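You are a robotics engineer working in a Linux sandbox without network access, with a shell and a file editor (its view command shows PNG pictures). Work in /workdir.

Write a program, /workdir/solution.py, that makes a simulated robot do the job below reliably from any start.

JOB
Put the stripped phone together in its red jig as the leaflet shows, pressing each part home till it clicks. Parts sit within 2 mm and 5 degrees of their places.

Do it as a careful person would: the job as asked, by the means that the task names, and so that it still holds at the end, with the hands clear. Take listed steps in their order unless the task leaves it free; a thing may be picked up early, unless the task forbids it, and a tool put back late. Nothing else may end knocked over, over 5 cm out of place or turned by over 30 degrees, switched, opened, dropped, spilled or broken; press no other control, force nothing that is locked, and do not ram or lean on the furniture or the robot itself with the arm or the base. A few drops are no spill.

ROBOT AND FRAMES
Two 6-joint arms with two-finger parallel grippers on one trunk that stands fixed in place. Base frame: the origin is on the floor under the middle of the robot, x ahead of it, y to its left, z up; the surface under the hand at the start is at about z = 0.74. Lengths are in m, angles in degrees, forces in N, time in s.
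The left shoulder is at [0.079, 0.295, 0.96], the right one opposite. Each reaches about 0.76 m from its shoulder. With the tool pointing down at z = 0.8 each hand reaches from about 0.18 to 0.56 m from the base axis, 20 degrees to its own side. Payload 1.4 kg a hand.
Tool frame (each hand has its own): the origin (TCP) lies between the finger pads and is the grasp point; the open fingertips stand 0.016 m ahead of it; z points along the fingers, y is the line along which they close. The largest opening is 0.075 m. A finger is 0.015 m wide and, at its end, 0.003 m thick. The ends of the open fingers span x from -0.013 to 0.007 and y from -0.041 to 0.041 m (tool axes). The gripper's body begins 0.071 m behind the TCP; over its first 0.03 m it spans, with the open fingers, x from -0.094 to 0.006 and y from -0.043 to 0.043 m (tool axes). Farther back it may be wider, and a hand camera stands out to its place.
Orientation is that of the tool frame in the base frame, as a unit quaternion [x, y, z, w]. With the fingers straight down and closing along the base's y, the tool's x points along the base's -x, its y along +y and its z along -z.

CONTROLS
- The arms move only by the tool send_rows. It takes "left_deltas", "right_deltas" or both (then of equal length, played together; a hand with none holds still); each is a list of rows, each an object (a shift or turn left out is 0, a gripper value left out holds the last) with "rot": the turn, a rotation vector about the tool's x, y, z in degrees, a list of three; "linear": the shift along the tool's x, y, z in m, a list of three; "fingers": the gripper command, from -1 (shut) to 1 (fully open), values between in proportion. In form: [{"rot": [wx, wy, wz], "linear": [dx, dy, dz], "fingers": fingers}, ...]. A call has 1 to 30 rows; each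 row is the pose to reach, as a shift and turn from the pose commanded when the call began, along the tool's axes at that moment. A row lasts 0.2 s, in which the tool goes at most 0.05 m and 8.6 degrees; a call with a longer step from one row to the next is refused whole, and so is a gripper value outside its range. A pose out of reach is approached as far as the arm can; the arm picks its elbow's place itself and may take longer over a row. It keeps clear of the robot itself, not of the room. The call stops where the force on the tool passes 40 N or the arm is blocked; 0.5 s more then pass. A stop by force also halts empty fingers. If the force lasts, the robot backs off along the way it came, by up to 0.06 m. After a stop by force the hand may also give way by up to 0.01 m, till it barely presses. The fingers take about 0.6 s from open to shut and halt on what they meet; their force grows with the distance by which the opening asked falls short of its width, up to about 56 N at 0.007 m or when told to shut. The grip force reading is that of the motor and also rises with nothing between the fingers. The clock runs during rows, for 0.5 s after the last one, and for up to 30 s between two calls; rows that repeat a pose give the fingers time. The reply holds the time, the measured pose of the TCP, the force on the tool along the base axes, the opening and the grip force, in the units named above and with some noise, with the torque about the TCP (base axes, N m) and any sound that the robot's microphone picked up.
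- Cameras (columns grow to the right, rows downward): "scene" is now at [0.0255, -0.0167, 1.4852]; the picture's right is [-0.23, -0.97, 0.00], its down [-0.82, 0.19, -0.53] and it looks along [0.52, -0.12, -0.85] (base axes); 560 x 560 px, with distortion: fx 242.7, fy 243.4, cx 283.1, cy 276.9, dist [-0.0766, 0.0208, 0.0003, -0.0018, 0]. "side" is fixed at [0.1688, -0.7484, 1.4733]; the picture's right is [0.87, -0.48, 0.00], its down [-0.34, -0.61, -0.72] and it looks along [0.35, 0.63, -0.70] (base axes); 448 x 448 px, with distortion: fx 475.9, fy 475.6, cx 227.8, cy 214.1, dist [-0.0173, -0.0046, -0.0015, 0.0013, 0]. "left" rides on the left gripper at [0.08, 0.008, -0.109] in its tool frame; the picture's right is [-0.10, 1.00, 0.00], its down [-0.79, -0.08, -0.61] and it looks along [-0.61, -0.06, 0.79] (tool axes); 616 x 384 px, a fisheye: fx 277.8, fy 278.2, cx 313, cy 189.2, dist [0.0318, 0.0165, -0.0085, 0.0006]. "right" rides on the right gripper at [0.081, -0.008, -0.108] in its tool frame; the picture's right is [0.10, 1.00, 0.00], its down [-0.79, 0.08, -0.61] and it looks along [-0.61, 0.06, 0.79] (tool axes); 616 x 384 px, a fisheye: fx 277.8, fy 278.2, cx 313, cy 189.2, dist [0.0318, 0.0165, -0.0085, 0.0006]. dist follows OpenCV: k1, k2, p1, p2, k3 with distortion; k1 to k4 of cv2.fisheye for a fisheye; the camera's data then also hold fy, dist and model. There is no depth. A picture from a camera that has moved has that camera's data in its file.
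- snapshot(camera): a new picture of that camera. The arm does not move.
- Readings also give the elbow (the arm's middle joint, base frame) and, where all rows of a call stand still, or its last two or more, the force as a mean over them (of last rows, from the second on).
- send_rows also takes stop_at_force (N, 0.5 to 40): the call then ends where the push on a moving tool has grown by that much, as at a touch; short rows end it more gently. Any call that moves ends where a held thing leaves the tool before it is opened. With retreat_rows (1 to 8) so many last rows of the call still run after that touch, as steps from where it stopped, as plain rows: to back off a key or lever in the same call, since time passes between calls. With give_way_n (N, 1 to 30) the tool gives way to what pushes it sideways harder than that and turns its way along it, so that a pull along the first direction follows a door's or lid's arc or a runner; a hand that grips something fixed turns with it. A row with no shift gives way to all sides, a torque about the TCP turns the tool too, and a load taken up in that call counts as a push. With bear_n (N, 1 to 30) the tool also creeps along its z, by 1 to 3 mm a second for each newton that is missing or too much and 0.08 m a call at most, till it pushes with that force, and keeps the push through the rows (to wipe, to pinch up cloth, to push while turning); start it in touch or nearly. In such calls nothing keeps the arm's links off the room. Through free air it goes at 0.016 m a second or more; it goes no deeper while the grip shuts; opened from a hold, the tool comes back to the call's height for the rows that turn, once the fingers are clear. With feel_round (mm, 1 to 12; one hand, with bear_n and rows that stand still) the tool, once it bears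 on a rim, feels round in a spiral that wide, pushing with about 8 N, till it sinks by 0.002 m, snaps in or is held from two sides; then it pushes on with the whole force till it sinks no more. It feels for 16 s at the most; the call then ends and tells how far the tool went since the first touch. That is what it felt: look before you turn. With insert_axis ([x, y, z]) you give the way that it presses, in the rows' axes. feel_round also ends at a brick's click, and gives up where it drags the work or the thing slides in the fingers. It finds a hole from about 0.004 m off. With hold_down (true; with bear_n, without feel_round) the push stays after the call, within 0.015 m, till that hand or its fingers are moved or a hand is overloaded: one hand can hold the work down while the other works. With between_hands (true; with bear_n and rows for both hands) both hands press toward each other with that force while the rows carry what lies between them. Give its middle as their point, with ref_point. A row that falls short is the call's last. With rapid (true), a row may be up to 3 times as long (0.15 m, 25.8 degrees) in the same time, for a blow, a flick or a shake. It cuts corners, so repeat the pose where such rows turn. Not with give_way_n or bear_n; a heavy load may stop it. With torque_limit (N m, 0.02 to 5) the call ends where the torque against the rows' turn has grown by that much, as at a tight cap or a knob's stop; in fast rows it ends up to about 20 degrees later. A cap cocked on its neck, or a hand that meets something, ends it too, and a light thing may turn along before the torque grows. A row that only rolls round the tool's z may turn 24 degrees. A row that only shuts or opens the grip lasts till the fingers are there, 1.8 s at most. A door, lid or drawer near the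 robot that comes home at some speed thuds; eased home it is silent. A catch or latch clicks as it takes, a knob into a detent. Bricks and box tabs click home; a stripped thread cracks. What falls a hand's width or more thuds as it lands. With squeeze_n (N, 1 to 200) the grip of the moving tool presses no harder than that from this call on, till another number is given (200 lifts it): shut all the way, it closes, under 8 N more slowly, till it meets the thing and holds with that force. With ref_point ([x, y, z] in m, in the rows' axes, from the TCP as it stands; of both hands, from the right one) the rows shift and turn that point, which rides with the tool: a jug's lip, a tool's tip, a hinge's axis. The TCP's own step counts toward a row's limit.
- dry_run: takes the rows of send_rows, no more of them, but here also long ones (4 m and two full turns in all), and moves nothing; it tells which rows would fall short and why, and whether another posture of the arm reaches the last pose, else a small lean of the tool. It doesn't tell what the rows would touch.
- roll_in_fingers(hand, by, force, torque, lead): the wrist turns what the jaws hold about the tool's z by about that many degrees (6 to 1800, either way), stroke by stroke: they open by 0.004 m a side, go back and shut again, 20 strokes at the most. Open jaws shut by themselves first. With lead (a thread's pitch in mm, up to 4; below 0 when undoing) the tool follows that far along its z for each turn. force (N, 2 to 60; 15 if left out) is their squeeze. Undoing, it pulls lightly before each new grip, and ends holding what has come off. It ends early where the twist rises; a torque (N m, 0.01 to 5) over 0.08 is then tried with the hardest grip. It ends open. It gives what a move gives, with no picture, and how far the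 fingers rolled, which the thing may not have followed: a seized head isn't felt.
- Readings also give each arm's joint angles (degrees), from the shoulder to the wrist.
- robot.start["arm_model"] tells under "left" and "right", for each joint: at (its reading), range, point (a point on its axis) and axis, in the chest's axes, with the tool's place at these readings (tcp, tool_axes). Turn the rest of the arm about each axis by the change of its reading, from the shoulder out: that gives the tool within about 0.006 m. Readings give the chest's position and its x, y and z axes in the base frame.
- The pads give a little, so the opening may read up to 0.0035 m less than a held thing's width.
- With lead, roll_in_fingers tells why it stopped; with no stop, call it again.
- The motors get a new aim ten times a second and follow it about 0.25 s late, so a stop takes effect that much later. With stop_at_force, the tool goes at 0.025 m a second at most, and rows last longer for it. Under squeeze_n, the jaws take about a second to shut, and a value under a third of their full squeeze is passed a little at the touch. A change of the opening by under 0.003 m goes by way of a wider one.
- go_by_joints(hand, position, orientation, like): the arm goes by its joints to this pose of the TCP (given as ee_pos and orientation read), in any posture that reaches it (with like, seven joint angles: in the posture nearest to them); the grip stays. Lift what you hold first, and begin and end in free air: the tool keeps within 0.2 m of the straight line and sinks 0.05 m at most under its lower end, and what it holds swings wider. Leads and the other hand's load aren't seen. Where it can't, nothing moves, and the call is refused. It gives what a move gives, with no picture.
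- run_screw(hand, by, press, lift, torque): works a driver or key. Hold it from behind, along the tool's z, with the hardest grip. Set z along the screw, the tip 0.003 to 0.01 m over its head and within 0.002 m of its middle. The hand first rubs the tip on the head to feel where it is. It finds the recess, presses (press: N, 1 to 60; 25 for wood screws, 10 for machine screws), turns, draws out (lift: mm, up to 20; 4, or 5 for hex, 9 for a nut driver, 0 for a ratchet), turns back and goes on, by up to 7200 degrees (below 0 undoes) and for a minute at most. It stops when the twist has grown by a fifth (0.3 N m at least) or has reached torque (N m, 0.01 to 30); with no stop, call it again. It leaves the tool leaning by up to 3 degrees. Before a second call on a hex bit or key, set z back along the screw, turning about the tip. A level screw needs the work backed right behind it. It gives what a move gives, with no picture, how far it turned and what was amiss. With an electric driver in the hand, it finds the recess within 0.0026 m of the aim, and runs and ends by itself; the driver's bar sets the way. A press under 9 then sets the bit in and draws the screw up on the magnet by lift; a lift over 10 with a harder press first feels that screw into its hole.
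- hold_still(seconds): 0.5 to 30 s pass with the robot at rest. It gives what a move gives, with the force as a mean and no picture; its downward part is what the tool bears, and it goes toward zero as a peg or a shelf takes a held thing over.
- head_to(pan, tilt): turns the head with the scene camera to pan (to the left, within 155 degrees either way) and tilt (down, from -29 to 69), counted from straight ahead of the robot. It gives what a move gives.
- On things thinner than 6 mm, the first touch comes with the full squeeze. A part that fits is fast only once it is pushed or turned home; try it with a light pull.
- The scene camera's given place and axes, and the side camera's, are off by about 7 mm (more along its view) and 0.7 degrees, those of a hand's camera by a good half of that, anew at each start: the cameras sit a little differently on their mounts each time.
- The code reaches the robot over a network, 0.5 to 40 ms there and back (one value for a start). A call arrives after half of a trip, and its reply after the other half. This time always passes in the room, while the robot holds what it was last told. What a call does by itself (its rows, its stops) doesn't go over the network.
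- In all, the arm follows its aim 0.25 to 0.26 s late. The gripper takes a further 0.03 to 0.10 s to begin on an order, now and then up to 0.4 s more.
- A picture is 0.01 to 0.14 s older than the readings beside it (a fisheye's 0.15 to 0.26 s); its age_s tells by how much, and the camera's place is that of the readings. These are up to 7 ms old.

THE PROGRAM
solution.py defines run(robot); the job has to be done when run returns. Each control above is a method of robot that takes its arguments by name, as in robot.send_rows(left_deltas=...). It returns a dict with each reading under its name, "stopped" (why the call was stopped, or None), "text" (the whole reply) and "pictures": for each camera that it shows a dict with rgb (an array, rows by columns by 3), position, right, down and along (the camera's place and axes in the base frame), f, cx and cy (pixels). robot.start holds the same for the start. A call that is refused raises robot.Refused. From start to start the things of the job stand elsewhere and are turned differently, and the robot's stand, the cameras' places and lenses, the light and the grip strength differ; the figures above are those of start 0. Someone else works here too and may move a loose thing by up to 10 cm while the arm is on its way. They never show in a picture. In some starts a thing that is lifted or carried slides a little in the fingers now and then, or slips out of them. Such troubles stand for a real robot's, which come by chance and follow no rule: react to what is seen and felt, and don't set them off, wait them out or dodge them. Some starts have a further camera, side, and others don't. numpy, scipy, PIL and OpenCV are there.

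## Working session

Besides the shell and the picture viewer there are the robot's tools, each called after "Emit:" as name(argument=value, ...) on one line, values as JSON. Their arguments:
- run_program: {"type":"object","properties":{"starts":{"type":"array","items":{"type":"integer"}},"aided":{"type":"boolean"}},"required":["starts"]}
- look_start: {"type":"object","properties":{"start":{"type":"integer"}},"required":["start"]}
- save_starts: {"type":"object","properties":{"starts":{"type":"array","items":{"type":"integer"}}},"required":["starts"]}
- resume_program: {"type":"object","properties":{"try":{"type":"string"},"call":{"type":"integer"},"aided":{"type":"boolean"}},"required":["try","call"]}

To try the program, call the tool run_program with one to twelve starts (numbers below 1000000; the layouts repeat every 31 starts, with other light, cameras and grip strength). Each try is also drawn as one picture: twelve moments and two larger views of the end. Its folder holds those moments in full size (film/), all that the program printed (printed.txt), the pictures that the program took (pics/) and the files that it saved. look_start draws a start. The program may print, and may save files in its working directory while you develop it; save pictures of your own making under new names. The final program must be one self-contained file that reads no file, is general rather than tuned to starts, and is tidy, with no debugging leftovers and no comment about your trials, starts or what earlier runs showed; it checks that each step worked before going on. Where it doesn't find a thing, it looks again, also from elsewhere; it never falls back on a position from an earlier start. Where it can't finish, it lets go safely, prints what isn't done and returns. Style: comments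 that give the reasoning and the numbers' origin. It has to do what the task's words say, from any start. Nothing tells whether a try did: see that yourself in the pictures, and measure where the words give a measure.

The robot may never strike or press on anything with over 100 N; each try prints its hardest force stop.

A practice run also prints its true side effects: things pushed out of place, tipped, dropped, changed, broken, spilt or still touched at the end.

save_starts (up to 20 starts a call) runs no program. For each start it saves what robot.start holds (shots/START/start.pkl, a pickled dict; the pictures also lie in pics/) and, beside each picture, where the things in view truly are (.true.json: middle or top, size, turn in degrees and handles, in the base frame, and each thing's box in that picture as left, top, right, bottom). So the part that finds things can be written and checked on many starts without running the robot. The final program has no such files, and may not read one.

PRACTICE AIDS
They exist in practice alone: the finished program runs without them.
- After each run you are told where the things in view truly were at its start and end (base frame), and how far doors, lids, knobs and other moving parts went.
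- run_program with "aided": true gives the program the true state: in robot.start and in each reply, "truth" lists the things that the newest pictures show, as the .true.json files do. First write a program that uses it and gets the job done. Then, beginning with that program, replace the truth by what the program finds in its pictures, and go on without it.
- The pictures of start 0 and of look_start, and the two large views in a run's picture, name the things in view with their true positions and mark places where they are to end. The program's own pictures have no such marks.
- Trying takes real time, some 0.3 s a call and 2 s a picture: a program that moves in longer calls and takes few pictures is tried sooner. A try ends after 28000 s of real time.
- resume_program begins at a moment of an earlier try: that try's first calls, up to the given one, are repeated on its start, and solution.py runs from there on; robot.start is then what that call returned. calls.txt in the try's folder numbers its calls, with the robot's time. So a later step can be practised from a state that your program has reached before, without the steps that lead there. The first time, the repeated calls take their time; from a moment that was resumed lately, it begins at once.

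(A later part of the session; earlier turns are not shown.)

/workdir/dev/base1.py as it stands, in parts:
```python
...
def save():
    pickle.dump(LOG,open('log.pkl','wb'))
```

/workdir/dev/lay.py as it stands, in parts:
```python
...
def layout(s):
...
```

View /tmp/a.png

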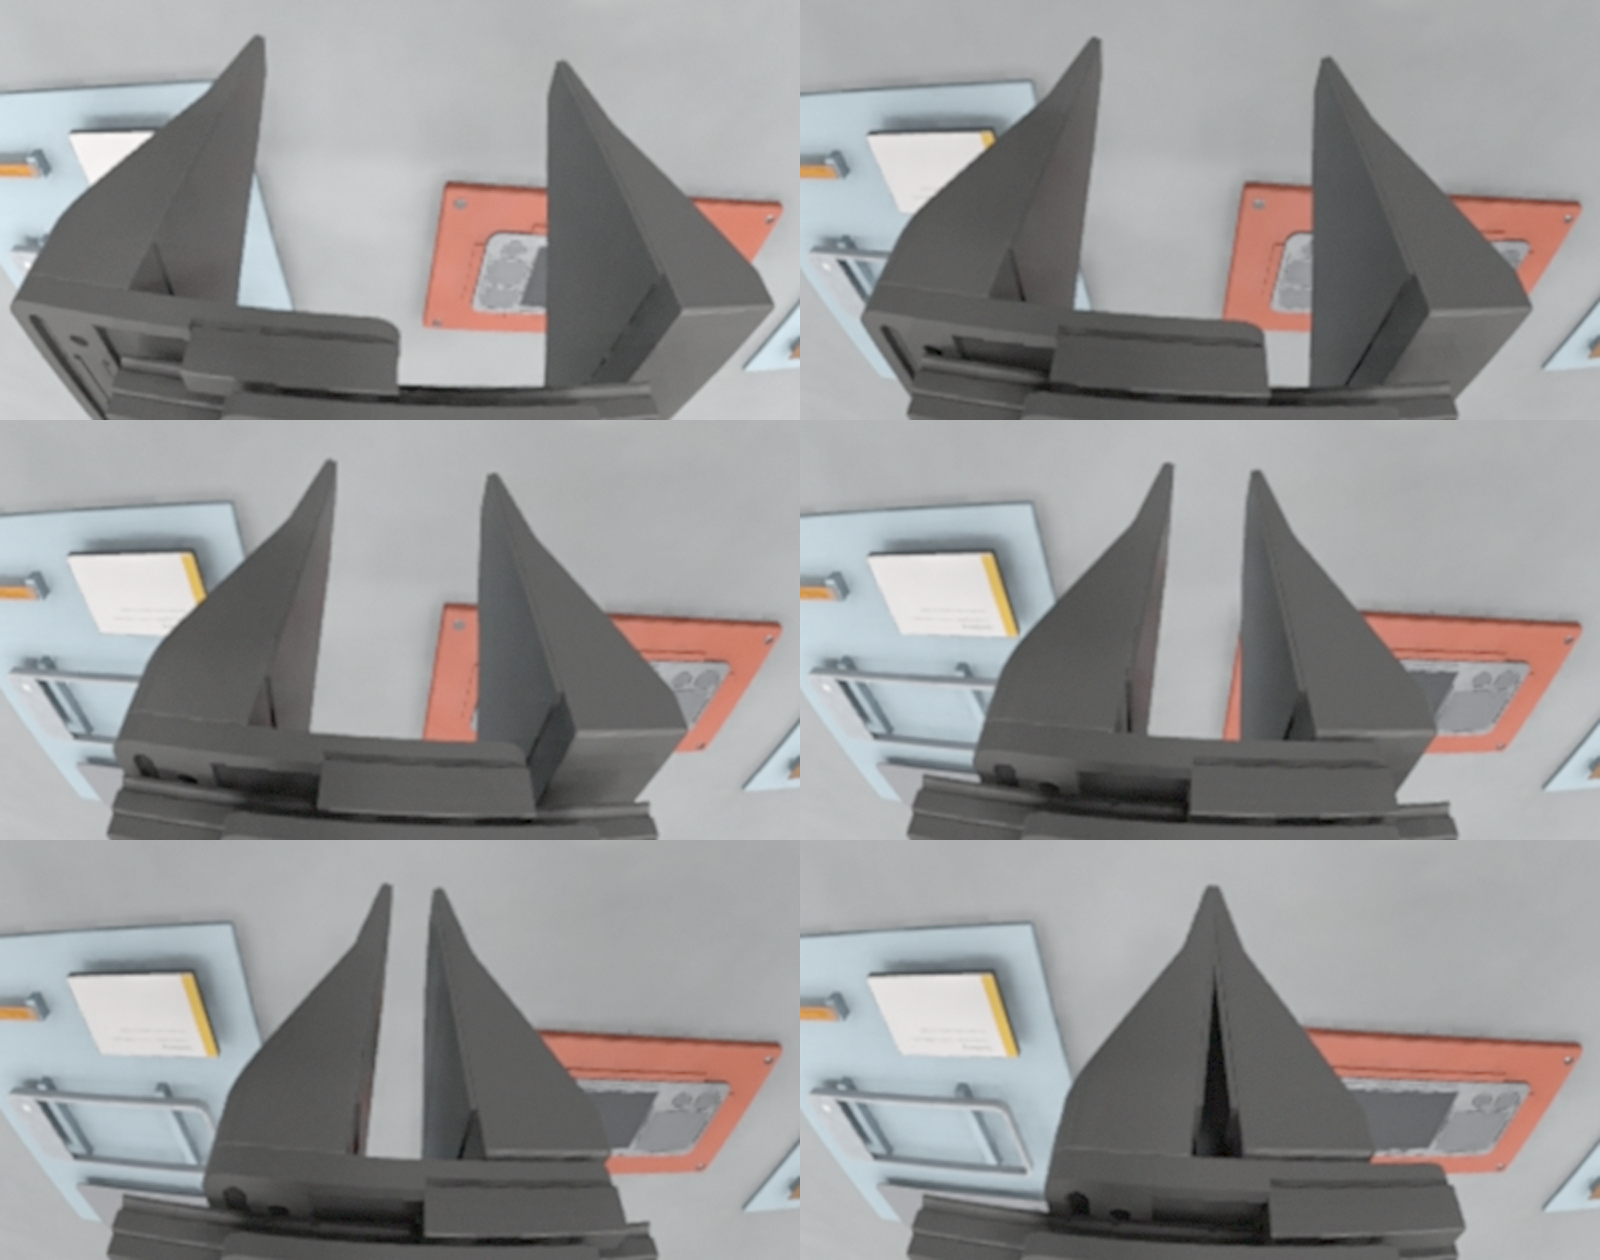

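```bash
mkdir -p /workdir/src; cd /workdir; cat > src/a_geo.py <<'EOF'
import cv2
import numpy as np
from scipy.ndimage import gaussian_filter1d
from scipy.spatial.transform import Rotation
from scipy.special import ndtr

# ---------------------------------------------------------------- geometry

TABLE = 740.0                       # height of the bench, from the task sheet
DOWN = np.diag([-1.0, 1.0, -1.0])   # tool axes with the fingers straight down
DEG = np.pi / 180
norm = np.linalg.norm


def turn(axis, angle):
    """Rotation about base axis 0, 1 or 2."""
    c, s = np.cos(angle * DEG), np.sin(angle * DEG)
    i, j = (axis + 1) % 3, (axis + 2) % 3
    R = np.eye(3)
    R[i, i], R[i, j], R[j, i], R[j, j] = c, -s, s, c
    return R


def pose(R=None, p=(0, 0, 0)):
    T = np.eye(4)
    if R is not None:
        T[:3, :3] = R
    T[:3, 3] = p
    return T


def flat(x, y, z, yaw=0.0):
    """Pose of something that lies level."""
    return pose(turn(2, yaw), (x, y, z))


def inv(T):
    return pose(T[:3, :3].T, -T[:3, :3].T @ T[:3, 3])


def carry(T, points):
    return np.asarray(points, float) @ T[:3, :3].T + T[:3, 3]


def step(x):
    """Pose from a shift and a rotation vector."""
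    return pose(Rotation.from_rotvec(np.asarray(x[3:], float) * DEG).as_matrix(), x[:3])


def unstep(T):
    return np.r_[T[:3, 3], Rotation.from_matrix(T[:3, :3]).as_rotvec() / DEG]


def shifted(T, x=0.0, y=0.0, z=0.0):
    return pose(p=(x, y, z)) @ T


def yaw_of(T):
    return np.arctan2(T[1, 0], T[0, 0]) / DEG


def wrap(angle, period=360.0):
    return (angle + period / 2) % period - period / 2


def slopes(f, x, h=1e-3):
    """Jacobian of f at x by forward differences."""
    f0 = f(x)
    return np.stack([(f(x + h * e) - f0) / h for e in np.eye(len(x))], -1)


def outline(a, b, r=0.0, x=0.0, y=0.0):
    """Corners of an a by b rectangle round (x, y), rounded with radius r."""
    n = 5 if r else 1
    t = (np.arange(4)[:, None] + (np.arange(n) + 0.5) / n).ravel() * np.pi / 2
    d = np.c_[np.cos(t), np.sin(t)]
    return np.sign(d) * (a / 2 - r, b / 2 - r) + 1.008 * r * d + (x, y)


def at_height(xy, *heights):
    return np.vstack([np.c_[xy, np.full(len(xy), float(z))] for z in heights])


EOF
cat > src/b_view.py <<'EOF'
# ---------------------------------------------------------------- pictures

class View:
    """One picture and its lens."""
    ray_tables = {}

    def __init__(self, picture):
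        self.rgb = cv2.GaussianBlur(picture["rgb"].astype(np.float32), (0, 0), 0.5)
        self.focal = np.array([picture["f"], picture.get("fy", picture["f"])])
        self.centre = np.array([picture["cx"], picture["cy"]])
        self.dist = list(picture.get("dist", [0.0] * 5))
        self.fisheye = picture.get("model") == "fisheye"
        u, _, v = np.linalg.svd(np.c_[picture["right"], picture["down"], picture["along"]])
        self.told = pose(u @ v, 1000 * np.array(picture["position"]))
        self.free = np.ones(self.rgb.shape[:2], np.float32)
        if self.fisheye:
            # The lens goes dark beyond about 62 degrees from its axis.
            self.free[self.rays()[..., 2] < np.cos(60 * DEG)] = 0

    def project(self, P):
        k = self.dist
        if self.fisheye:
            r = np.hypot(P[..., 0], P[..., 1]) + 1e-9
            t = np.minimum(np.arctan2(r, P[..., 2]), 1.5)
            xy = P[..., :2] * (t * np.polyval(k[::-1] + [1], t * t) / r)[..., None]
        else:
            a, b = (P[..., i] / np.maximum(P[..., 2], 1.0) for i in (0, 1))
            r2 = np.minimum(a * a + b * b, 4.0)
            s = 1 + r2 * (k[0] + r2 * (k[1] + r2 * k[4]))
            xy = np.stack([a * s + 2 * k[2] * a * b + k[3] * (r2 + 2 * a * a),
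                           b * s + 2 * k[3] * a * b + k[2] * (r2 + 2 * b * b)], -1)
        return xy * self.focal + self.centre

    def rays(self):
        """Unit ray of each pixel of a fisheye."""
        key = (*self.focal, *self.centre, *self.dist)
        if key not in View.ray_tables:
            h, w = self.rgb.shape[:2]
            xy = (np.dstack(np.meshgrid(np.arange(w), np.arange(h))) - self.centre) / self.focal
            t = d = norm(xy, axis=-1) + 1e-9
            for _ in range(10):
                t = d / np.polyval(self.dist[::-1] + [1], t * t)
            View.ray_tables[key] = np.dstack([xy * (np.sin(t) / d)[..., None], np.cos(t)])
        return View.ray_tables[key]

    def sample(self, uv):
        """Colours at a two-dimensional array of pixels, and which of them are in sight."""
        u, v = uv[..., 0].astype(np.float32), uv[..., 1].astype(np.float32)
        return (cv2.remap(self.rgb, u, v, cv2.INTER_LINEAR),
                cv2.remap(self.free, u, v, cv2.INTER_LINEAR) > 0.99)

    def from_above(self, T, half, pitch):
        """The plane z = 0 of frame T (in the camera's frame) as a map with rows along y."""
        n = int(half / pitch)
        x, y = np.meshgrid(*[np.arange(-n, n + 1) * pitch] * 2)
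        return self.sample(self.project(carry(T, np.dstack([x, y, 0 * x]))))

    def hide(self, points, margin):
        """Leave out what a convex body (camera's frame) covers."""
        cover = np.zeros(self.free.shape, np.uint8)
        ring = np.round(16 * self.project(along_edges(silhouette(points), 8))).astype(np.int32)
        cv2.fillPoly(cover, [ring], 1, shift=4)
        cv2.polylines(cover, [ring], True, 1, 2 * margin, shift=4)
        self.free = self.free * (1 - cover)


def silhouette(points):
    """The corners, in order, on the outline of a convex body as seen from the origin."""
    mid = points.mean(0) / norm(points.mean(0))
    across = np.cross(mid, np.eye(3)[np.argmin(abs(mid))])
    plane = points @ np.c_[across, np.cross(mid, across)] / np.maximum(points @ mid, 1.0)[:, None]
    return points[cv2.convexHull(plane.astype(np.float32), returnPoints=False)[:, 0]]


def along_edges(corners, n):
    t = np.arange(n)[None, :, None] / n
    return (corners[:, None] * (1 - t) + np.roll(corners, -1, 0)[:, None] * t).reshape(-1, 3)


def outside_by(rays, points):
    """Angle by which each ray misses a convex body; the nearest edge's normal and distance."""
    a = silhouette(points)
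    edge = np.roll(a, -1, 0) - a
    n = np.cross(a, edge)
    size = norm(n, axis=1) + 1e-12
    n /= (size * -np.sign(np.sum(n @ a.mean(0))))[:, None]
    miss = rays @ n.T
    k = miss.argmax(-1)
    depth = size[k] / (norm(np.cross(rays, edge[k]), axis=-1) + 1e-9)
    return np.take_along_axis(miss, k[..., None], -1)[..., 0], n[k], depth


class Match:
    """Compares a picture with convex faces that are painted one over the other.

    Light, gloss and background are not known, so the picture is cut into small tiles, and
    within each tile every face may have whatever colour suits best. Only the places of the
    blurred borders between the faces then count.
    """
    TILE = 10

    def __init__(self, view, faces, T, blur, band):
        self.blur = blur / view.focal[0]
        rings = [along_edges(silhouette(carry(T, f)), 8 + int(np.ptp(f) / 2)) for f in faces]
        uv = view.project(np.vstack(rings))
        h, w = view.free.shape
        uv = uv[(uv > 0).all(1) & (uv < (w - 1, h - 1)).all(1)]
        corner = np.unique(uv // self.TILE, axis=0).astype(int) * self.TILE
        # The tiles overlap, so that a border near a tile's rim still has both its sides.
        v, u = np.mgrid[-2:self.TILE + 2, -2:self.TILE + 2].reshape(2, -1)
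        u, v = np.clip(corner[:, :1] + u, 0, w - 1), np.clip(corner[:, 1:] + v, 0, h - 1)
        self.rays, self.colour = view.rays()[v, u], view.rgb[v, u].astype(float)
        near = np.min([abs(outside_by(self.rays, carry(T, f))[0]) for f in faces], 0)
        self.use = view.free[v, u] * (near < band / view.focal[0])

    def compare(self, faces, T):
        """Residuals, their slopes for a step of T, each face's share of each pixel, colours."""
        cover, slope = np.zeros(self.use.shape), np.zeros(self.use.shape + (6,))
        covers, changes = [cover], []
        for face in faces[::-1]:
            miss, n, depth = outside_by(self.rays, carry(T, face))
            own = ndtr(-miss / self.blur)
            rate = np.exp(-0.5 * (miss / self.blur) ** 2) / (2.507 * self.blur * depth)
            lever = (self.rays * depth[..., None] - T[:3, 3]) @ T[:3, :3]
            n = n @ T[:3, :3]
            moved = rate[..., None] * np.concatenate([n, np.cross(lever, n) * DEG], -1)
            slope = np.where((own > cover)[..., None], moved, slope)
            cover = np.maximum(own, cover)
            covers.append(cover)
            changes.append(slope)
        share = np.diff(np.stack(covers + [np.ones_like(cover)], -1), axis=-1)[..., ::-1]
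        share = share * self.use[..., None]
        across = share.transpose(0, 2, 1)
        solve = np.linalg.solve(across @ share + 0.02 * np.eye(share.shape[-1]), across)
        mean = ((self.colour * self.use[..., None]).sum(1) / (self.use.sum(1)[:, None] + 1e-9))[:, None]
        rest = (self.colour - mean) * self.use[..., None]
        colours = solve @ rest
        J = np.einsum("tpkd,tkc->tpcd", np.stack(changes[::-1], 2), np.diff(colours, axis=1),
                      optimize=True).reshape(self.use.shape + (18,)) * self.use[..., None]
        J = (J - share @ (solve @ J)).reshape(self.use.shape + (3, 6))
        return rest - share @ colours, J, share, colours + mean


def fit_faces(view, faces, T0, spread, blurs=(2.0, 1.2, 0.9)):
    """Pose of the faces in the camera's frame, near T0 within the given spreads, and its spreads."""
    prior = np.diag(1 / np.square(spread))
    T, H = T0, prior
    for blur in blurs:
        match = Match(view, faces, T, blur, 2 * blur + 1.5)
        for _ in range(5 if match.use.any() else 0):
            r, J, _, _ = match.compare(faces, T)
            # A tile weighs by how well it fits; its errors go together over some 8 pixels.
            noise = np.square(r).sum((1, 2)) / (3 * match.use.sum(1) + 1) + 4.0
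            J = J / (8 * 3 * noise[:, None, None, None]) ** 0.5
            r = r / (8 * 3 * noise[:, None, None]) ** 0.5
            J = J.reshape(-1, 6)
            H = J.T @ J + prior
            x = np.linalg.solve(H, J.T @ r.ravel() - prior @ unstep(inv(T0) @ T))
            T = T @ step(x)
            if norm(x) < 0.02:
                break
    return T, np.sqrt(np.diag(np.linalg.inv(H)))


EOF
cat > dev/L.py <<'EOF'
import glob,pickle,sys,time
from PIL import Image
exec(''.join(open(f).read() for f in sorted(glob.glob('/workdir/src/*.py'))))
np.set_printoptions(precision=2,suppress=True,linewidth=200)
def pics(L,h=None,tag=None):
    out=[]
    for i,(t,r,*c) in enumerate(L):
        if 'taken' in r and (tag is None or t==tag):
            for k,p in r['pictures'].items():
                if h in (None,k): out.append((i,k,p,r))
    return out
def load(run): return pickle.load(open(glob.glob(f'/workdir/runs/{run}*/log.pkl')[0],'rb'))
def draw(view,faces,T,box,sc=4,gamma=0.7,im=None,col=(0,255,0)):
    x0,y0,x1,y1=box
    if im is None:
        im=(255*(view.rgb[y0:y1,x0:x1].clip(0,255)/255.)**gamma).astype(np.uint8)
        im=cv2.resize(im,None,fx=sc,fy=sc,interpolation=cv2.INTER_CUBIC)
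    for f in faces:
        uv=(view.project(along_edges(silhouette(carry(T,f)),8))-(x0,y0)+.5)*sc-.5
        cv2.polylines(im,[np.round(uv*16).astype(np.int32)],True,col,1,cv2.LINE_AA,4)
    return im
def sheet(ims,cols,out='/tmp/a.png'):
    h=max(i.shape[0] for i in ims);w=max(i.shape[1] for i in ims)
    W=np.zeros((h*((len(ims)+cols-1)//cols),w*cols,3),np.uint8)
    for k,i in enumerate(ims): W[k//cols*h:k//cols*h+i.shape[0],k%cols*w:k%cols*w+i.shape[1]]=i
    Image.fromarray(W).save(out)
EOF
cat > dev/f1.py <<'EOF'
exec(open('/workdir/dev/L.py').read())
from scipy.optimize import least_squares
MOUNT={'left':step([80.4,7.7,-109.3,-28.45,-31.35,91.74]),'right':step([80.2,-8.0,-109.8,-30.57,-27.74,81.11])}
P=pics(load('005'),None,'fing')
print([(h,r[h+'_grip_width']) for i,h,p,r in P])
# tip: near x, far x, thickness | at z=-4 : near x, far x, thickness
m0=np.array([5.,-4,2,5.5,-20,7,0.,-4])
def faces(m,w):
    out=[]
    for s in (-1,1):
        pts=[(x,s*(w/2+m[6]+t),z) for x0,x1,th,z in ((m[0],m[1],m[2],16),(m[3],m[4],m[5],m[7])) for x in (x0,x1) for t in (0,th)]
        out.append(np.array(pts))
    return out
V=[]
for i,h,p,r in P:
    v=View(p); V.append((h,v,r[h+'_grip_width']*1e3))
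# coarse: tip apex
def apex(v,T,w):
    out=[]
    for s in (-1,1):
        uv=v.project(carry(T,[5,s*(w/2+1),16])); u0,v0=int(uv[0]),int(uv[1])
        d=v.rgb[v0-25:v0+25,u0-20:u0+20].sum(-1)<230
        yy,xx=np.nonzero(d); k=yy.min(); out.append((uv,(u0-20+xx[yy==k].mean(),v0-25+k)))
    return out
T={}
for h in MOUNT:
    _,v,w=[x for x in V if x[0]==h][0]; T0=inv(MOUNT[h]); A=apex(v,T0,w); print(h,A)
    x=least_squares(lambda x:np.concatenate([v.project(carry(T0@step(np.r_[x,0,0,0]),[5,s*(w/2+1),16]))-a[1] for s,a in zip((-1,1),A)]),np.zeros(3)).x; print(x); T[h]=T0@step(np.r_[x,0,0,0])
m=m0.copy()
def prep():
    M=[]
    for h,v,w in V:
        v.free[:]=1
        yy=v.project(carry(T[h],[[5,-w/2,0],[5,w/2,0]]))
        u=np.arange(616); line=yy[0,1]+(u-yy[0,0])*(0.1 if h=='right' else -0.1)
        v.free[np.arange(384)[:,None]>line[None]]=0
        M.append(Match(v,faces(m,w),T[h],0.9,3.5))
    return M
for it in range(4):
    M=prep()
    def f(x):
        mm=m+x[:8]; mm[7]=-4; mm[0]=5; mm[3]=5.5
        TT={h:T[h]@step(x[8+6*k:][:6]) for k,h in enumerate(MOUNT)}
        return np.concatenate([mt.compare(faces(mm,w),TT[h])[0].ravel() for mt,(h,v,w) in zip(M,V) if w>5]+[x[:8]*3]+[unstep(MOUNT[h]@TT[h])[3:]*300 for h in TT])
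    s=least_squares(f,np.zeros(20),diff_step=None,x_scale=1,max_nfev=6); x=s.x
    m=m+x[:8]; m[7]=-4;m[0]=5;m[3]=5.5; T={h:T[h]@step(x[8+6*k:][:6]) for k,h in enumerate(MOUNT)}
    print(m,[unstep(MOUNT[h]@T[h]) for h in T],s.cost)
pickle.dump((m,T),open('/tmp/fing.pkl','wb'))
ims=[]
for h,v,w in V[0::2]:
    for s in (-1,1):
        uv=v.project(carry(T[h],[5,s*w/2,8])).astype(int)
        ims.append(draw(v,faces(m,w),T[h],(uv[0]-25,uv[1]-25,uv[0]+25,uv[1]+25),5))
sheet(ims,6)
EOF
rm -f /tmp/a.png; time python3 dev/f1.py
```

```text
[('left', 0.0751), ('left', 0.056), ('left', 0.0384), ('left', 0.019), ('left', 0.0096), ('left', 0.0001), ('right', 0.0749), ('right', 0.0559), ('right', 0.038), ('right', 0.0189), ('right', 0.0096), ('right', 0.0)]
left [(array([241.81, 163.81]), (np.float64(240.0), np.int64(161))), (array([384.85, 151.89]), (np.float64(387.0), np.int64(148)))]
[ 3.6   0.43 -2.58]
right [(array([242.05, 151.04]), (np.float64(238.0), np.int64(138))), (array([384.41, 162.98]), (np.float64(390.5), np.int64(151)))]
[10.56 -0.48 -5.28]
[  5.    -5.65   2.7    5.5  -23.77   5.97   0.28  -4.  ] [array([ 2.1 ,  0.23,  0.42,  0.23, -0.02, -0.27]), array([ 9.13, -0.06, -1.76, -0.06,  0.17, -0.23])] 282198.3719481449
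[  5.    -5.5    2.68   5.5  -24.74   5.98   0.28  -4.  ] [array([ 2.14,  0.24,  0.36,  0.23, -0.03, -0.28]), array([ 9.15, -0.06, -1.8 , -0.05,  0.17, -0.24])] 298076.500776269
[  5.    -5.49   2.68   5.5  -25.62   5.98   0.28  -4.  ] [array([ 2.14,  0.24,  0.36,  0.23, -0.03, -0.28]), array([ 9.16, -0.06, -1.8 , -0.05,  0.17, -0.24])] 298737.7599922632
[  5.    -5.47   2.68   5.5  -26.41   5.98   0.28  -4.  ] [array([ 2.14,  0.24,  0.36,  0.23, -0.03, -0.28]), array([ 9.16, -0.06, -1.8 , -0.05,  0.17, -0.24])] 298737.3008034482
real	0m56.019s
user	1m1.907s
sys	0m1.093s
```

View /tmp/a.png

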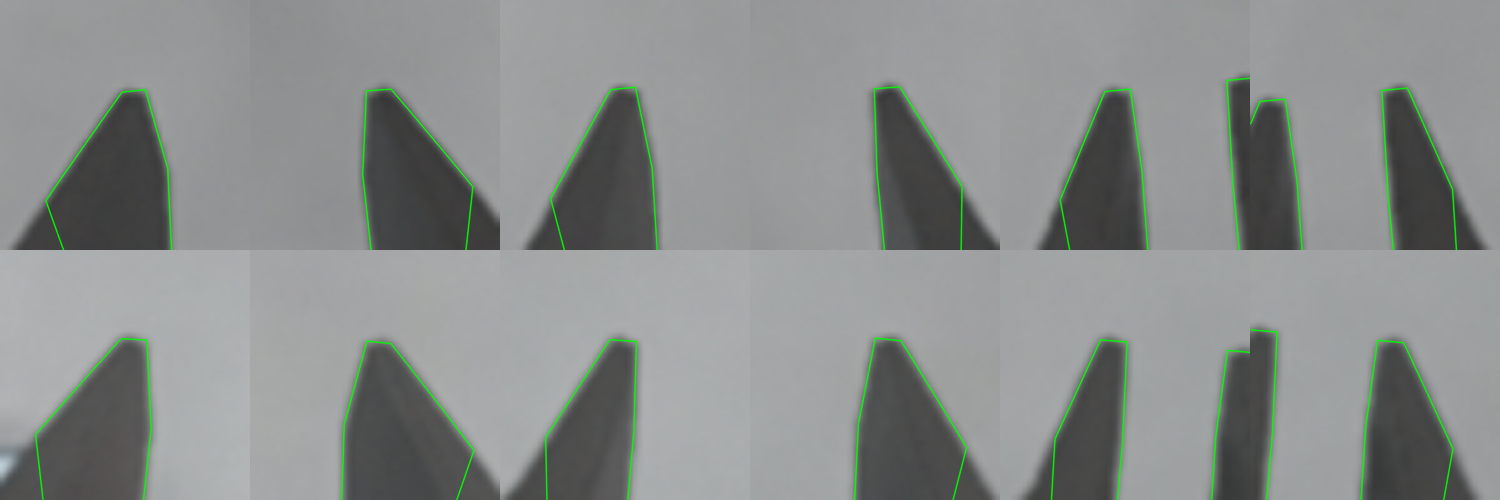

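```bash
cd /workdir; cat > src/c_fingers.py <<'EOF'
# ---------------------------------------------------------------- the gripper in its camera

# Sections of a finger in the tool's frame, measured from its outline in the hand camera:
# (z, x of the camera's side, x of the far side, thickness).
TIP = [(16.0, 5.0, -5.5, 2.7), (-4.0, 5.5, -25.0, 6.0)]
SHANK = [(-4.0, 5.5, -25.0, 6.0), (-40.0, 6.5, -62.0, 23.0), (-56.0, 6.5, -75.0, 25.0)]
PALM = np.array([(x, y, z) for x in (-94, 7) for y in (-75, 75) for z in (-54, -85)], float)


def fingers(sections, opening):
    return [np.array([(x, side * (opening / 2 + 0.28 + t), z)
                      for z, near, far, thick in sections for x in (near, far) for t in (0, thick)])
            for side in (-1, 1)]


def hide_gripper(view, tool, opening):
    for body, margin in ((TIP, 2), (SHANK, 4)):
        for finger in fingers(body, opening):
            view.hide(carry(tool, finger), margin)
    view.hide(carry(tool, PALM), 4)


def find_fingertips(view, tool, opening):
    """The tool's frame in the camera's, from the dark open fingertips; None if they don't show."""
    light = np.log(view.rgb.sum(-1) + 30)
    tips = fingers(TIP, opening)
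    corners = np.array([(5.0, side * (opening / 2 + 1.5), 16.0) for side in (-1, 1)])
    seen = []
    for tip, corner in zip(tips, corners):
        # The mount's error moves a tip by up to 25 pixels.
        u, v = np.round(view.project(carry(tool, corner))).astype(int)
        shape = 1.0 * (outside_by(view.rays()[v - 8:v + 19, u - 16:u + 17], carry(tool, tip))[0] > 0)
        score = cv2.matchTemplate(light[v - 38:v + 49, u - 46:u + 47], shape.astype(np.float32),
                                  cv2.TM_CCOEFF_NORMED)
        _, best, _, (du, dv) = cv2.minMaxLoc(score)
        if best < 0.7:
            return None
        seen += [u + du - 30, v + dv - 30]

    def where(x):
        return view.project(carry(tool, corners + x)).ravel()
    shift = np.linalg.lstsq(slopes(where, np.zeros(3)), seen - where(np.zeros(3)), rcond=None)[0]
    tool = tool @ pose(p=shift)
    whole = view.free.copy()
    for finger in fingers([(z + 3, near, far, thick + 12) for z, near, far, thick in SHANK], opening - 12):
        view.hide(carry(tool, finger), 1)
    tool, spread = fit_faces(view, tips, tool, [5, 5, 5, 0.3, 0.1, 0.3])
    view.free = whole
    return tool if spread[:3].max() < 0.5 else None


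EOF
cat > dev/f2.py <<'EOF'
exec(open('/workdir/dev/L.py').read())
MOUNT={'left':step([80.4,7.7,-109.3,-28.45,-31.35,91.74]),'right':step([80.2,-8.0,-109.8,-30.57,-27.74,81.11])}
for h in MOUNT:
    X=[]
    for s in range(31):
        d=pickle.load(open(f'shots/{s}/start.pkl','rb')); v=View(d['pictures'][h]); t=time.time()
        T=find_fingertips(v,inv(MOUNT[h]),d[h+'_grip_width']*1e3)
        if T is None: print(h,s,'none'); continue
        x=unstep(MOUNT[h]@T); X.append(x)
        if s<4 or abs(x[3:]).max()>1: print(h,s,x,time.time()-t)
    print(h,np.mean(X,0),np.std(X,0))
ims=[]
for i,h,p,r in pics(load('005'),None,'fing'):
    v=View(p); w=r[h+'_grip_width']*1e3
    if w>70: T=find_fingertips(v,inv(MOUNT[h]),w)
    hide_gripper(v,T,w)
    if w>70 or 15<w<25:
        im=(255*(v.rgb/255)**.6).astype(np.uint8); im[...,1]+=(40*(1-v.free)).astype(np.uint8); ims.append(im)
sheet(ims,2)
EOF
rm -f /tmp/a.png; time python3 dev/f2.py
```

```text
left 0 [ 2.25  0.26  0.1   0.2   0.08 -0.26] 0.1575934886932373
left 1 [ 3.88  3.64 -4.8  -0.21  0.01 -0.11] 0.19909286499023438
left 2 [ 0.58  6.1   0.65 -0.21  0.03 -0.27] 0.19441819190979004
left 3 [ 3.79 -7.05 -1.45 -0.05 -0.02  0.12] 0.16522479057312012
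left [ 1.2  -0.22 -0.16 -0.    0.06 -0.01] [3.32 3.   3.85 0.22 0.05 0.19]
right 0 [ 9.24 -0.18 -1.99 -0.25  0.05 -0.37] 0.17223572731018066
right 1 [ 1.51 -0.95 -3.66 -0.1   0.08 -0.31] 0.19626975059509277
right 2 [-2.73 -2.65 -3.98  0.38  0.03 -0.11] 0.17197346687316895
right 3 [-2.13  0.99 -3.78 -0.16  0.04 -0.01] 0.1629505157470703
right [ 1.29 -0.14 -0.4  -0.01  0.06  0.01] [2.95 2.84 3.68 0.2  0.05 0.23]
real	0m12.276s
user	0m11.974s
sys	0m0.269s
```

View /tmp/a.png

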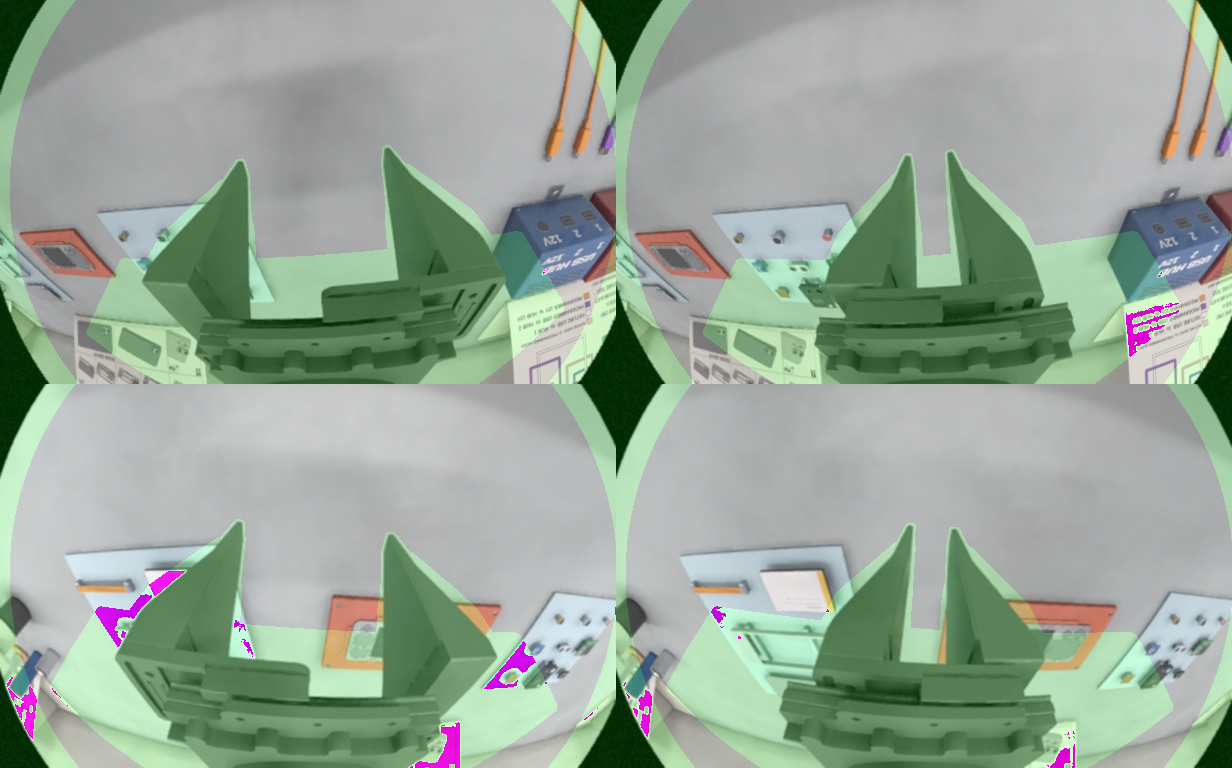

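```bash
cd /workdir; python3 - <<'EOF'
import re
s=open('src/c_fingers.py').read()
s=s[:s.index('TIP = ')]+'''TIP = [(16.0, 6.2, -4.3, 2.7), (-4.0, 6.7, -24.0, 6.0)]
SHANK = [(-4.0, 6.7, -24.0, 6.0), (-40.0, 7.0, -61.0, 20.0), (-58.0, 7.0, -75.0, 23.0)]
'''+s[s.index('\n\ndef fingers'):]
s=s.replace('''    view.hide(carry(tool, PALM), 4)
''','''    for width, z in ((opening + 50, -57), (110, -69)):
        view.hide(carry(tool, at_height(outline(101, width, x=-43), z, -90)), 3)
''').replace("((TIP, 2), (SHANK, 4))","((TIP, 2), (SHANK, 3))").replace("[(5.0, side","[(6.2, side")
open('src/c_fingers.py','w').write(s)
s=open('src/b_view.py').read()
s=s.replace("about 62 degrees","about 65 degrees").replace("np.cos(60 * DEG)","np.cos(63 * DEG)")
open('src/b_view.py','w').write(s)
EOF
cat > src/e_plate.py <<'EOF'
# ---------------------------------------------------------------- plates as landmarks

def find_edges(view, plate, T, reach):
    """Where the plate's rim crosses short lines across it: model points, pixels, their normals."""
    eye = inv(T)[:3, 3]
    points, outward = [], []
    for axis in (0, 1):
        for side in (-1, 1):
            run = np.arange(5, plate.size[1 - axis] - 4, 3.0) - plate.size[1 - axis] / 2
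            P = np.zeros((len(run), 3))
            P[:, axis], P[:, 1 - axis] = side * plate.size[axis] / 2, run
            # On the sides that face the camera the colour ends at the plate's foot.
            P[:, 2] = plate.foot if side * eye[axis] > plate.size[axis] / 2 else plate.size[2]
            points.append(P)
            outward.append(np.tile(side * np.eye(3)[axis], (len(run), 1)))
    P, out = np.vstack(points), np.vstack(outward)
    uv = view.project(carry(T, P))
    along = view.project(carry(T, P + np.cross(out, (0, 0, 0.1)))) - uv
    along /= norm(along, axis=1, keepdims=True) + 1e-9
    n = along[:, ::-1] * (1, -1)
    n *= np.sign(np.sum(n * (view.project(carry(T, P + 0.1 * out)) - uv), 1))[:, None]
    s = np.arange(-reach - 4, reach + 4.1, 0.5)
    line = uv[:, None] + s[:, None] * n[:, None]
    taken = [view.sample(line + k * along[:, None]) for k in (-1, 0, 1)]
    colour, free = np.mean([t[0] for t in taken], 0), np.all([t[1] for t in taken], 0)
    # The tint must fall from the plate's own to that of something plain that is about as light.
    light = colour.mean(-1) + 10
    tint = colour @ plate.tint
    inner, outer = np.s_[:, :-16], np.s_[:, 16:]
    fall = (tint / light)[inner] - (tint / light)[outer]
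    likely = (free[inner] & free[outer] & free[:, 8:-8] & (abs(fall / plate.fall - 1) < 0.5)
              & (abs(np.log(light[inner] / light[outer] / plate.lighter)) < 0.55))
    steep = -gaussian_filter1d(tint, 1.8, axis=1, order=1)[:, 8:-8]
    peak = np.pad((steep[:, 1:-1] >= steep[:, :-2]) & (steep[:, 1:-1] >= steep[:, 2:]), ((0, 0), (1, 1)))
    worth = steep * peak * likely / (plate.fall * light[inner])
    k, i = np.clip(worth.argmax(1), 1, steep.shape[1] - 2), np.arange(len(P))
    a, b, c = steep[i, k - 1], steep[i, k], steep[i, k + 1]
    place = s[k + 8] + 0.25 * (a - c) / np.minimum(a - 2 * b + c, -1e-9)
    good = worth[i, k] > 0.04
    return P[good], (uv + place[:, None] * n)[good], n[good], free[:, len(s) // 2].sum()


def fit_plate(view, plate, T0, prior, start=None):
    """Refines the plate's pose T0 in the camera's frame; prior is the covariance of a step from it.

    Gives the pose and its covariance, or None if the rim isn't where it should be.
    """
    weight = np.linalg.inv(prior)
    x = np.zeros(6) if start is None else unstep(inv(T0) @ start)
    for reach in (16, 10, 6, 3, 2):
        P, uv, n, in_sight = find_edges(view, plate, T0 @ step(x), reach)
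        if len(P) < 20:
            return None

        def miss(x):
            return np.sum((view.project(carry(T0 @ step(x), P)) - uv) * n, 1)
        J = slopes(miss, x)
        for scale in (0.5, 0.3, 0.2, 0.15, 0.15):
            r = miss(x)
            # Neighbouring points share their errors, so each counts as uncertain by 0.6 pixels.
            w = 1 / (1 + (r / (scale * reach)) ** 2) / max(0.6, 0.3 * reach) ** 2
            H = J.T @ (w[:, None] * J) + weight
            x = x - np.linalg.solve(H, J.T @ (w * r) + weight @ x)
    close = np.sum(abs(miss(x)) < 0.8)
    if close < max(20, 0.5 * in_sight):
        return None
    return T0 @ step(x), np.linalg.inv(H), close, in_sight, np.median(abs(miss(x)))


EOF
cat > dev/p1.py <<'EOF'
exec(open('/workdir/dev/L.py').read())
from types import SimpleNamespace as NS
MOUNT={'left':step([80.4,7.7,-109.3,-28.45,-31.35,91.74]),'right':step([80.2,-8.0,-109.8,-30.57,-27.74,81.11])}
L=load('008')
for i,h,p,r in pics(L)[::3]:
    a=p['rgb'].astype(float); print(i,h,a[290:310,170:190].mean((0,1)) if h=='right' else a[290:310,440:460].mean((0,1)),np.median(a[20:130,150:450],(0,1)))
p=pics(L)[0][2]['rgb'].astype(float); print(p[100,300:305],p[10,300:305],p[100,40:45])
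p=pics(load('004'))[2][2]['rgb'].astype(float); print(p[100,235:240],p[100,200:205])
EOF
python3 dev/p1.py
```

```text
4 left [46.87 44.34 42.9 ] [137. 143. 151.]
10 left [43.86 41.45 40.08] [135. 143. 150.]
16 left [44.47 42.31 40.73] [140. 154. 162.]
22 left [39.84 37.59 36.27] [124. 134. 141.]
28 left [38.77 36.7  35.52] [144. 157. 166.]
35 left [62.02 59.01 57.38] [107. 116. 119.]
41 left [60.11 56.94 55.64] [106. 118. 126.]
49 right [36.48 35.85 34.24] [129. 142. 148.]
55 right [41.98 41.24 39.49] [139. 149. 152.]
61 right [36.32 35.6  33.98] [114. 131. 137.]
67 right [37.45 36.71 35.2 ] [114. 119. 120.]
73 right [37.34 36.52 34.9 ] [113. 127. 134.]
79 right [38.47 37.68 36.25] [104. 113. 116.]
86 right [46.88 46.51 45.03] [102. 106. 109.]
[[69. 66. 66.]
 [52. 49. 49.]
 [51. 48. 47.]
 [53. 50. 49.]
 [53. 51. 50.]] [[137. 134. 135.]
 [136. 133. 133.]
 [134. 132. 131.]
 [133. 132. 130.]
 [134. 133. 132.]] [[44. 43. 44.]
 [46. 45. 46.]
 [45. 43. 44.]
 [45. 43. 44.]
 [44. 43. 43.]]
[[138.  61.  47.]
 [139.  62.  48.]
 [139.  62.  48.]
 [137.  60.  46.]
 [137.  60.  47.]] [[108.  90.  88.]
 [104.  63.  57.]
 [113.  51.  40.]
 [131.  56.  43.]
 [135.  57.  43.]]
```

```bash
cd /workdir; cat > dev/p2.py <<'EOF'
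exec(open('/workdir/dev/L.py').read())
sys.path.insert(0,'dev'); from lay import layout
# colours of table / rests / jig in the start pictures, all cameras
rows={}
for s in range(31):
    d=pickle.load(open(f'shots/{s}/start.pkl','rb')); Lo,T=layout(s)
    for cam in ('scene','left','right'):
        v=View(d['pictures'][cam]); C=inv(v.told)
        def col(P):
            c,f=v.sample(v.project(carry(C,P))[None]); c=c[0][f[0]]; c=c[c.sum(1)>200]
            return np.median(c,0) if len(c)>5 else np.full(3,np.nan)
        g=np.array([(x,y,0) for x in range(-70,71,10) for y in range(-70,71,10)],float)
        tb=col(g*[0.3,2,0]+[340,0,740])
        sm=col(carry(flat(*Lo['small'][0]*1e3,741,Lo['small'][1]),g))
        rows.setdefault(cam,[]).append(np.r_[tb,sm/tb])
for k,v in rows.items():
    v=np.array(v); print(k,np.nanmin(v,0),np.nanmedian(v,0),np.nanmax(v,0)); print('  cast',np.nanpercentile(v[:,0]/v[:,1],[0,50,100]),np.nanpercentile(v[:,2]/v[:,1],[0,50,100]))
ims=[pickle.load(open(f'shots/{s}/start.pkl','rb'))['pictures']['scene']['rgb'][120:420,80:520] for s in (2,5,13,18,21,25,9,14,30)]
sheet(ims,3)
EOF
rm -f /tmp/a.png; python3 dev/p2.py 2>&1 | grep -v Warn
```

```text
scene [104.63 106.91 110.62   1.01   1.13   1.19] [137.53 140.34 145.88   1.14   1.26   1.33] [181.98 189.28 198.47   1.27   1.41   1.49]
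  cast [0.92 0.99 1.05] [0.91 1.01 1.09]
left [91.08 91.92 95.64  1.    1.09  1.15] [140.32 141.89 142.91   1.16   1.28   1.36] [177.59 174.97 182.79   1.32   1.46   1.54]
  cast [0.91 0.97 1.06] [0.93 1.02 1.1 ]
right [105.65 103.6  104.51   1.03   1.11   1.05] [140.63 141.77 147.35   1.12   1.24   1.3 ] [202.43 220.21 241.22   1.25   1.4    1.48]
  cast [0.9  0.99 1.06] [0.93 1.02 1.1 ]
```

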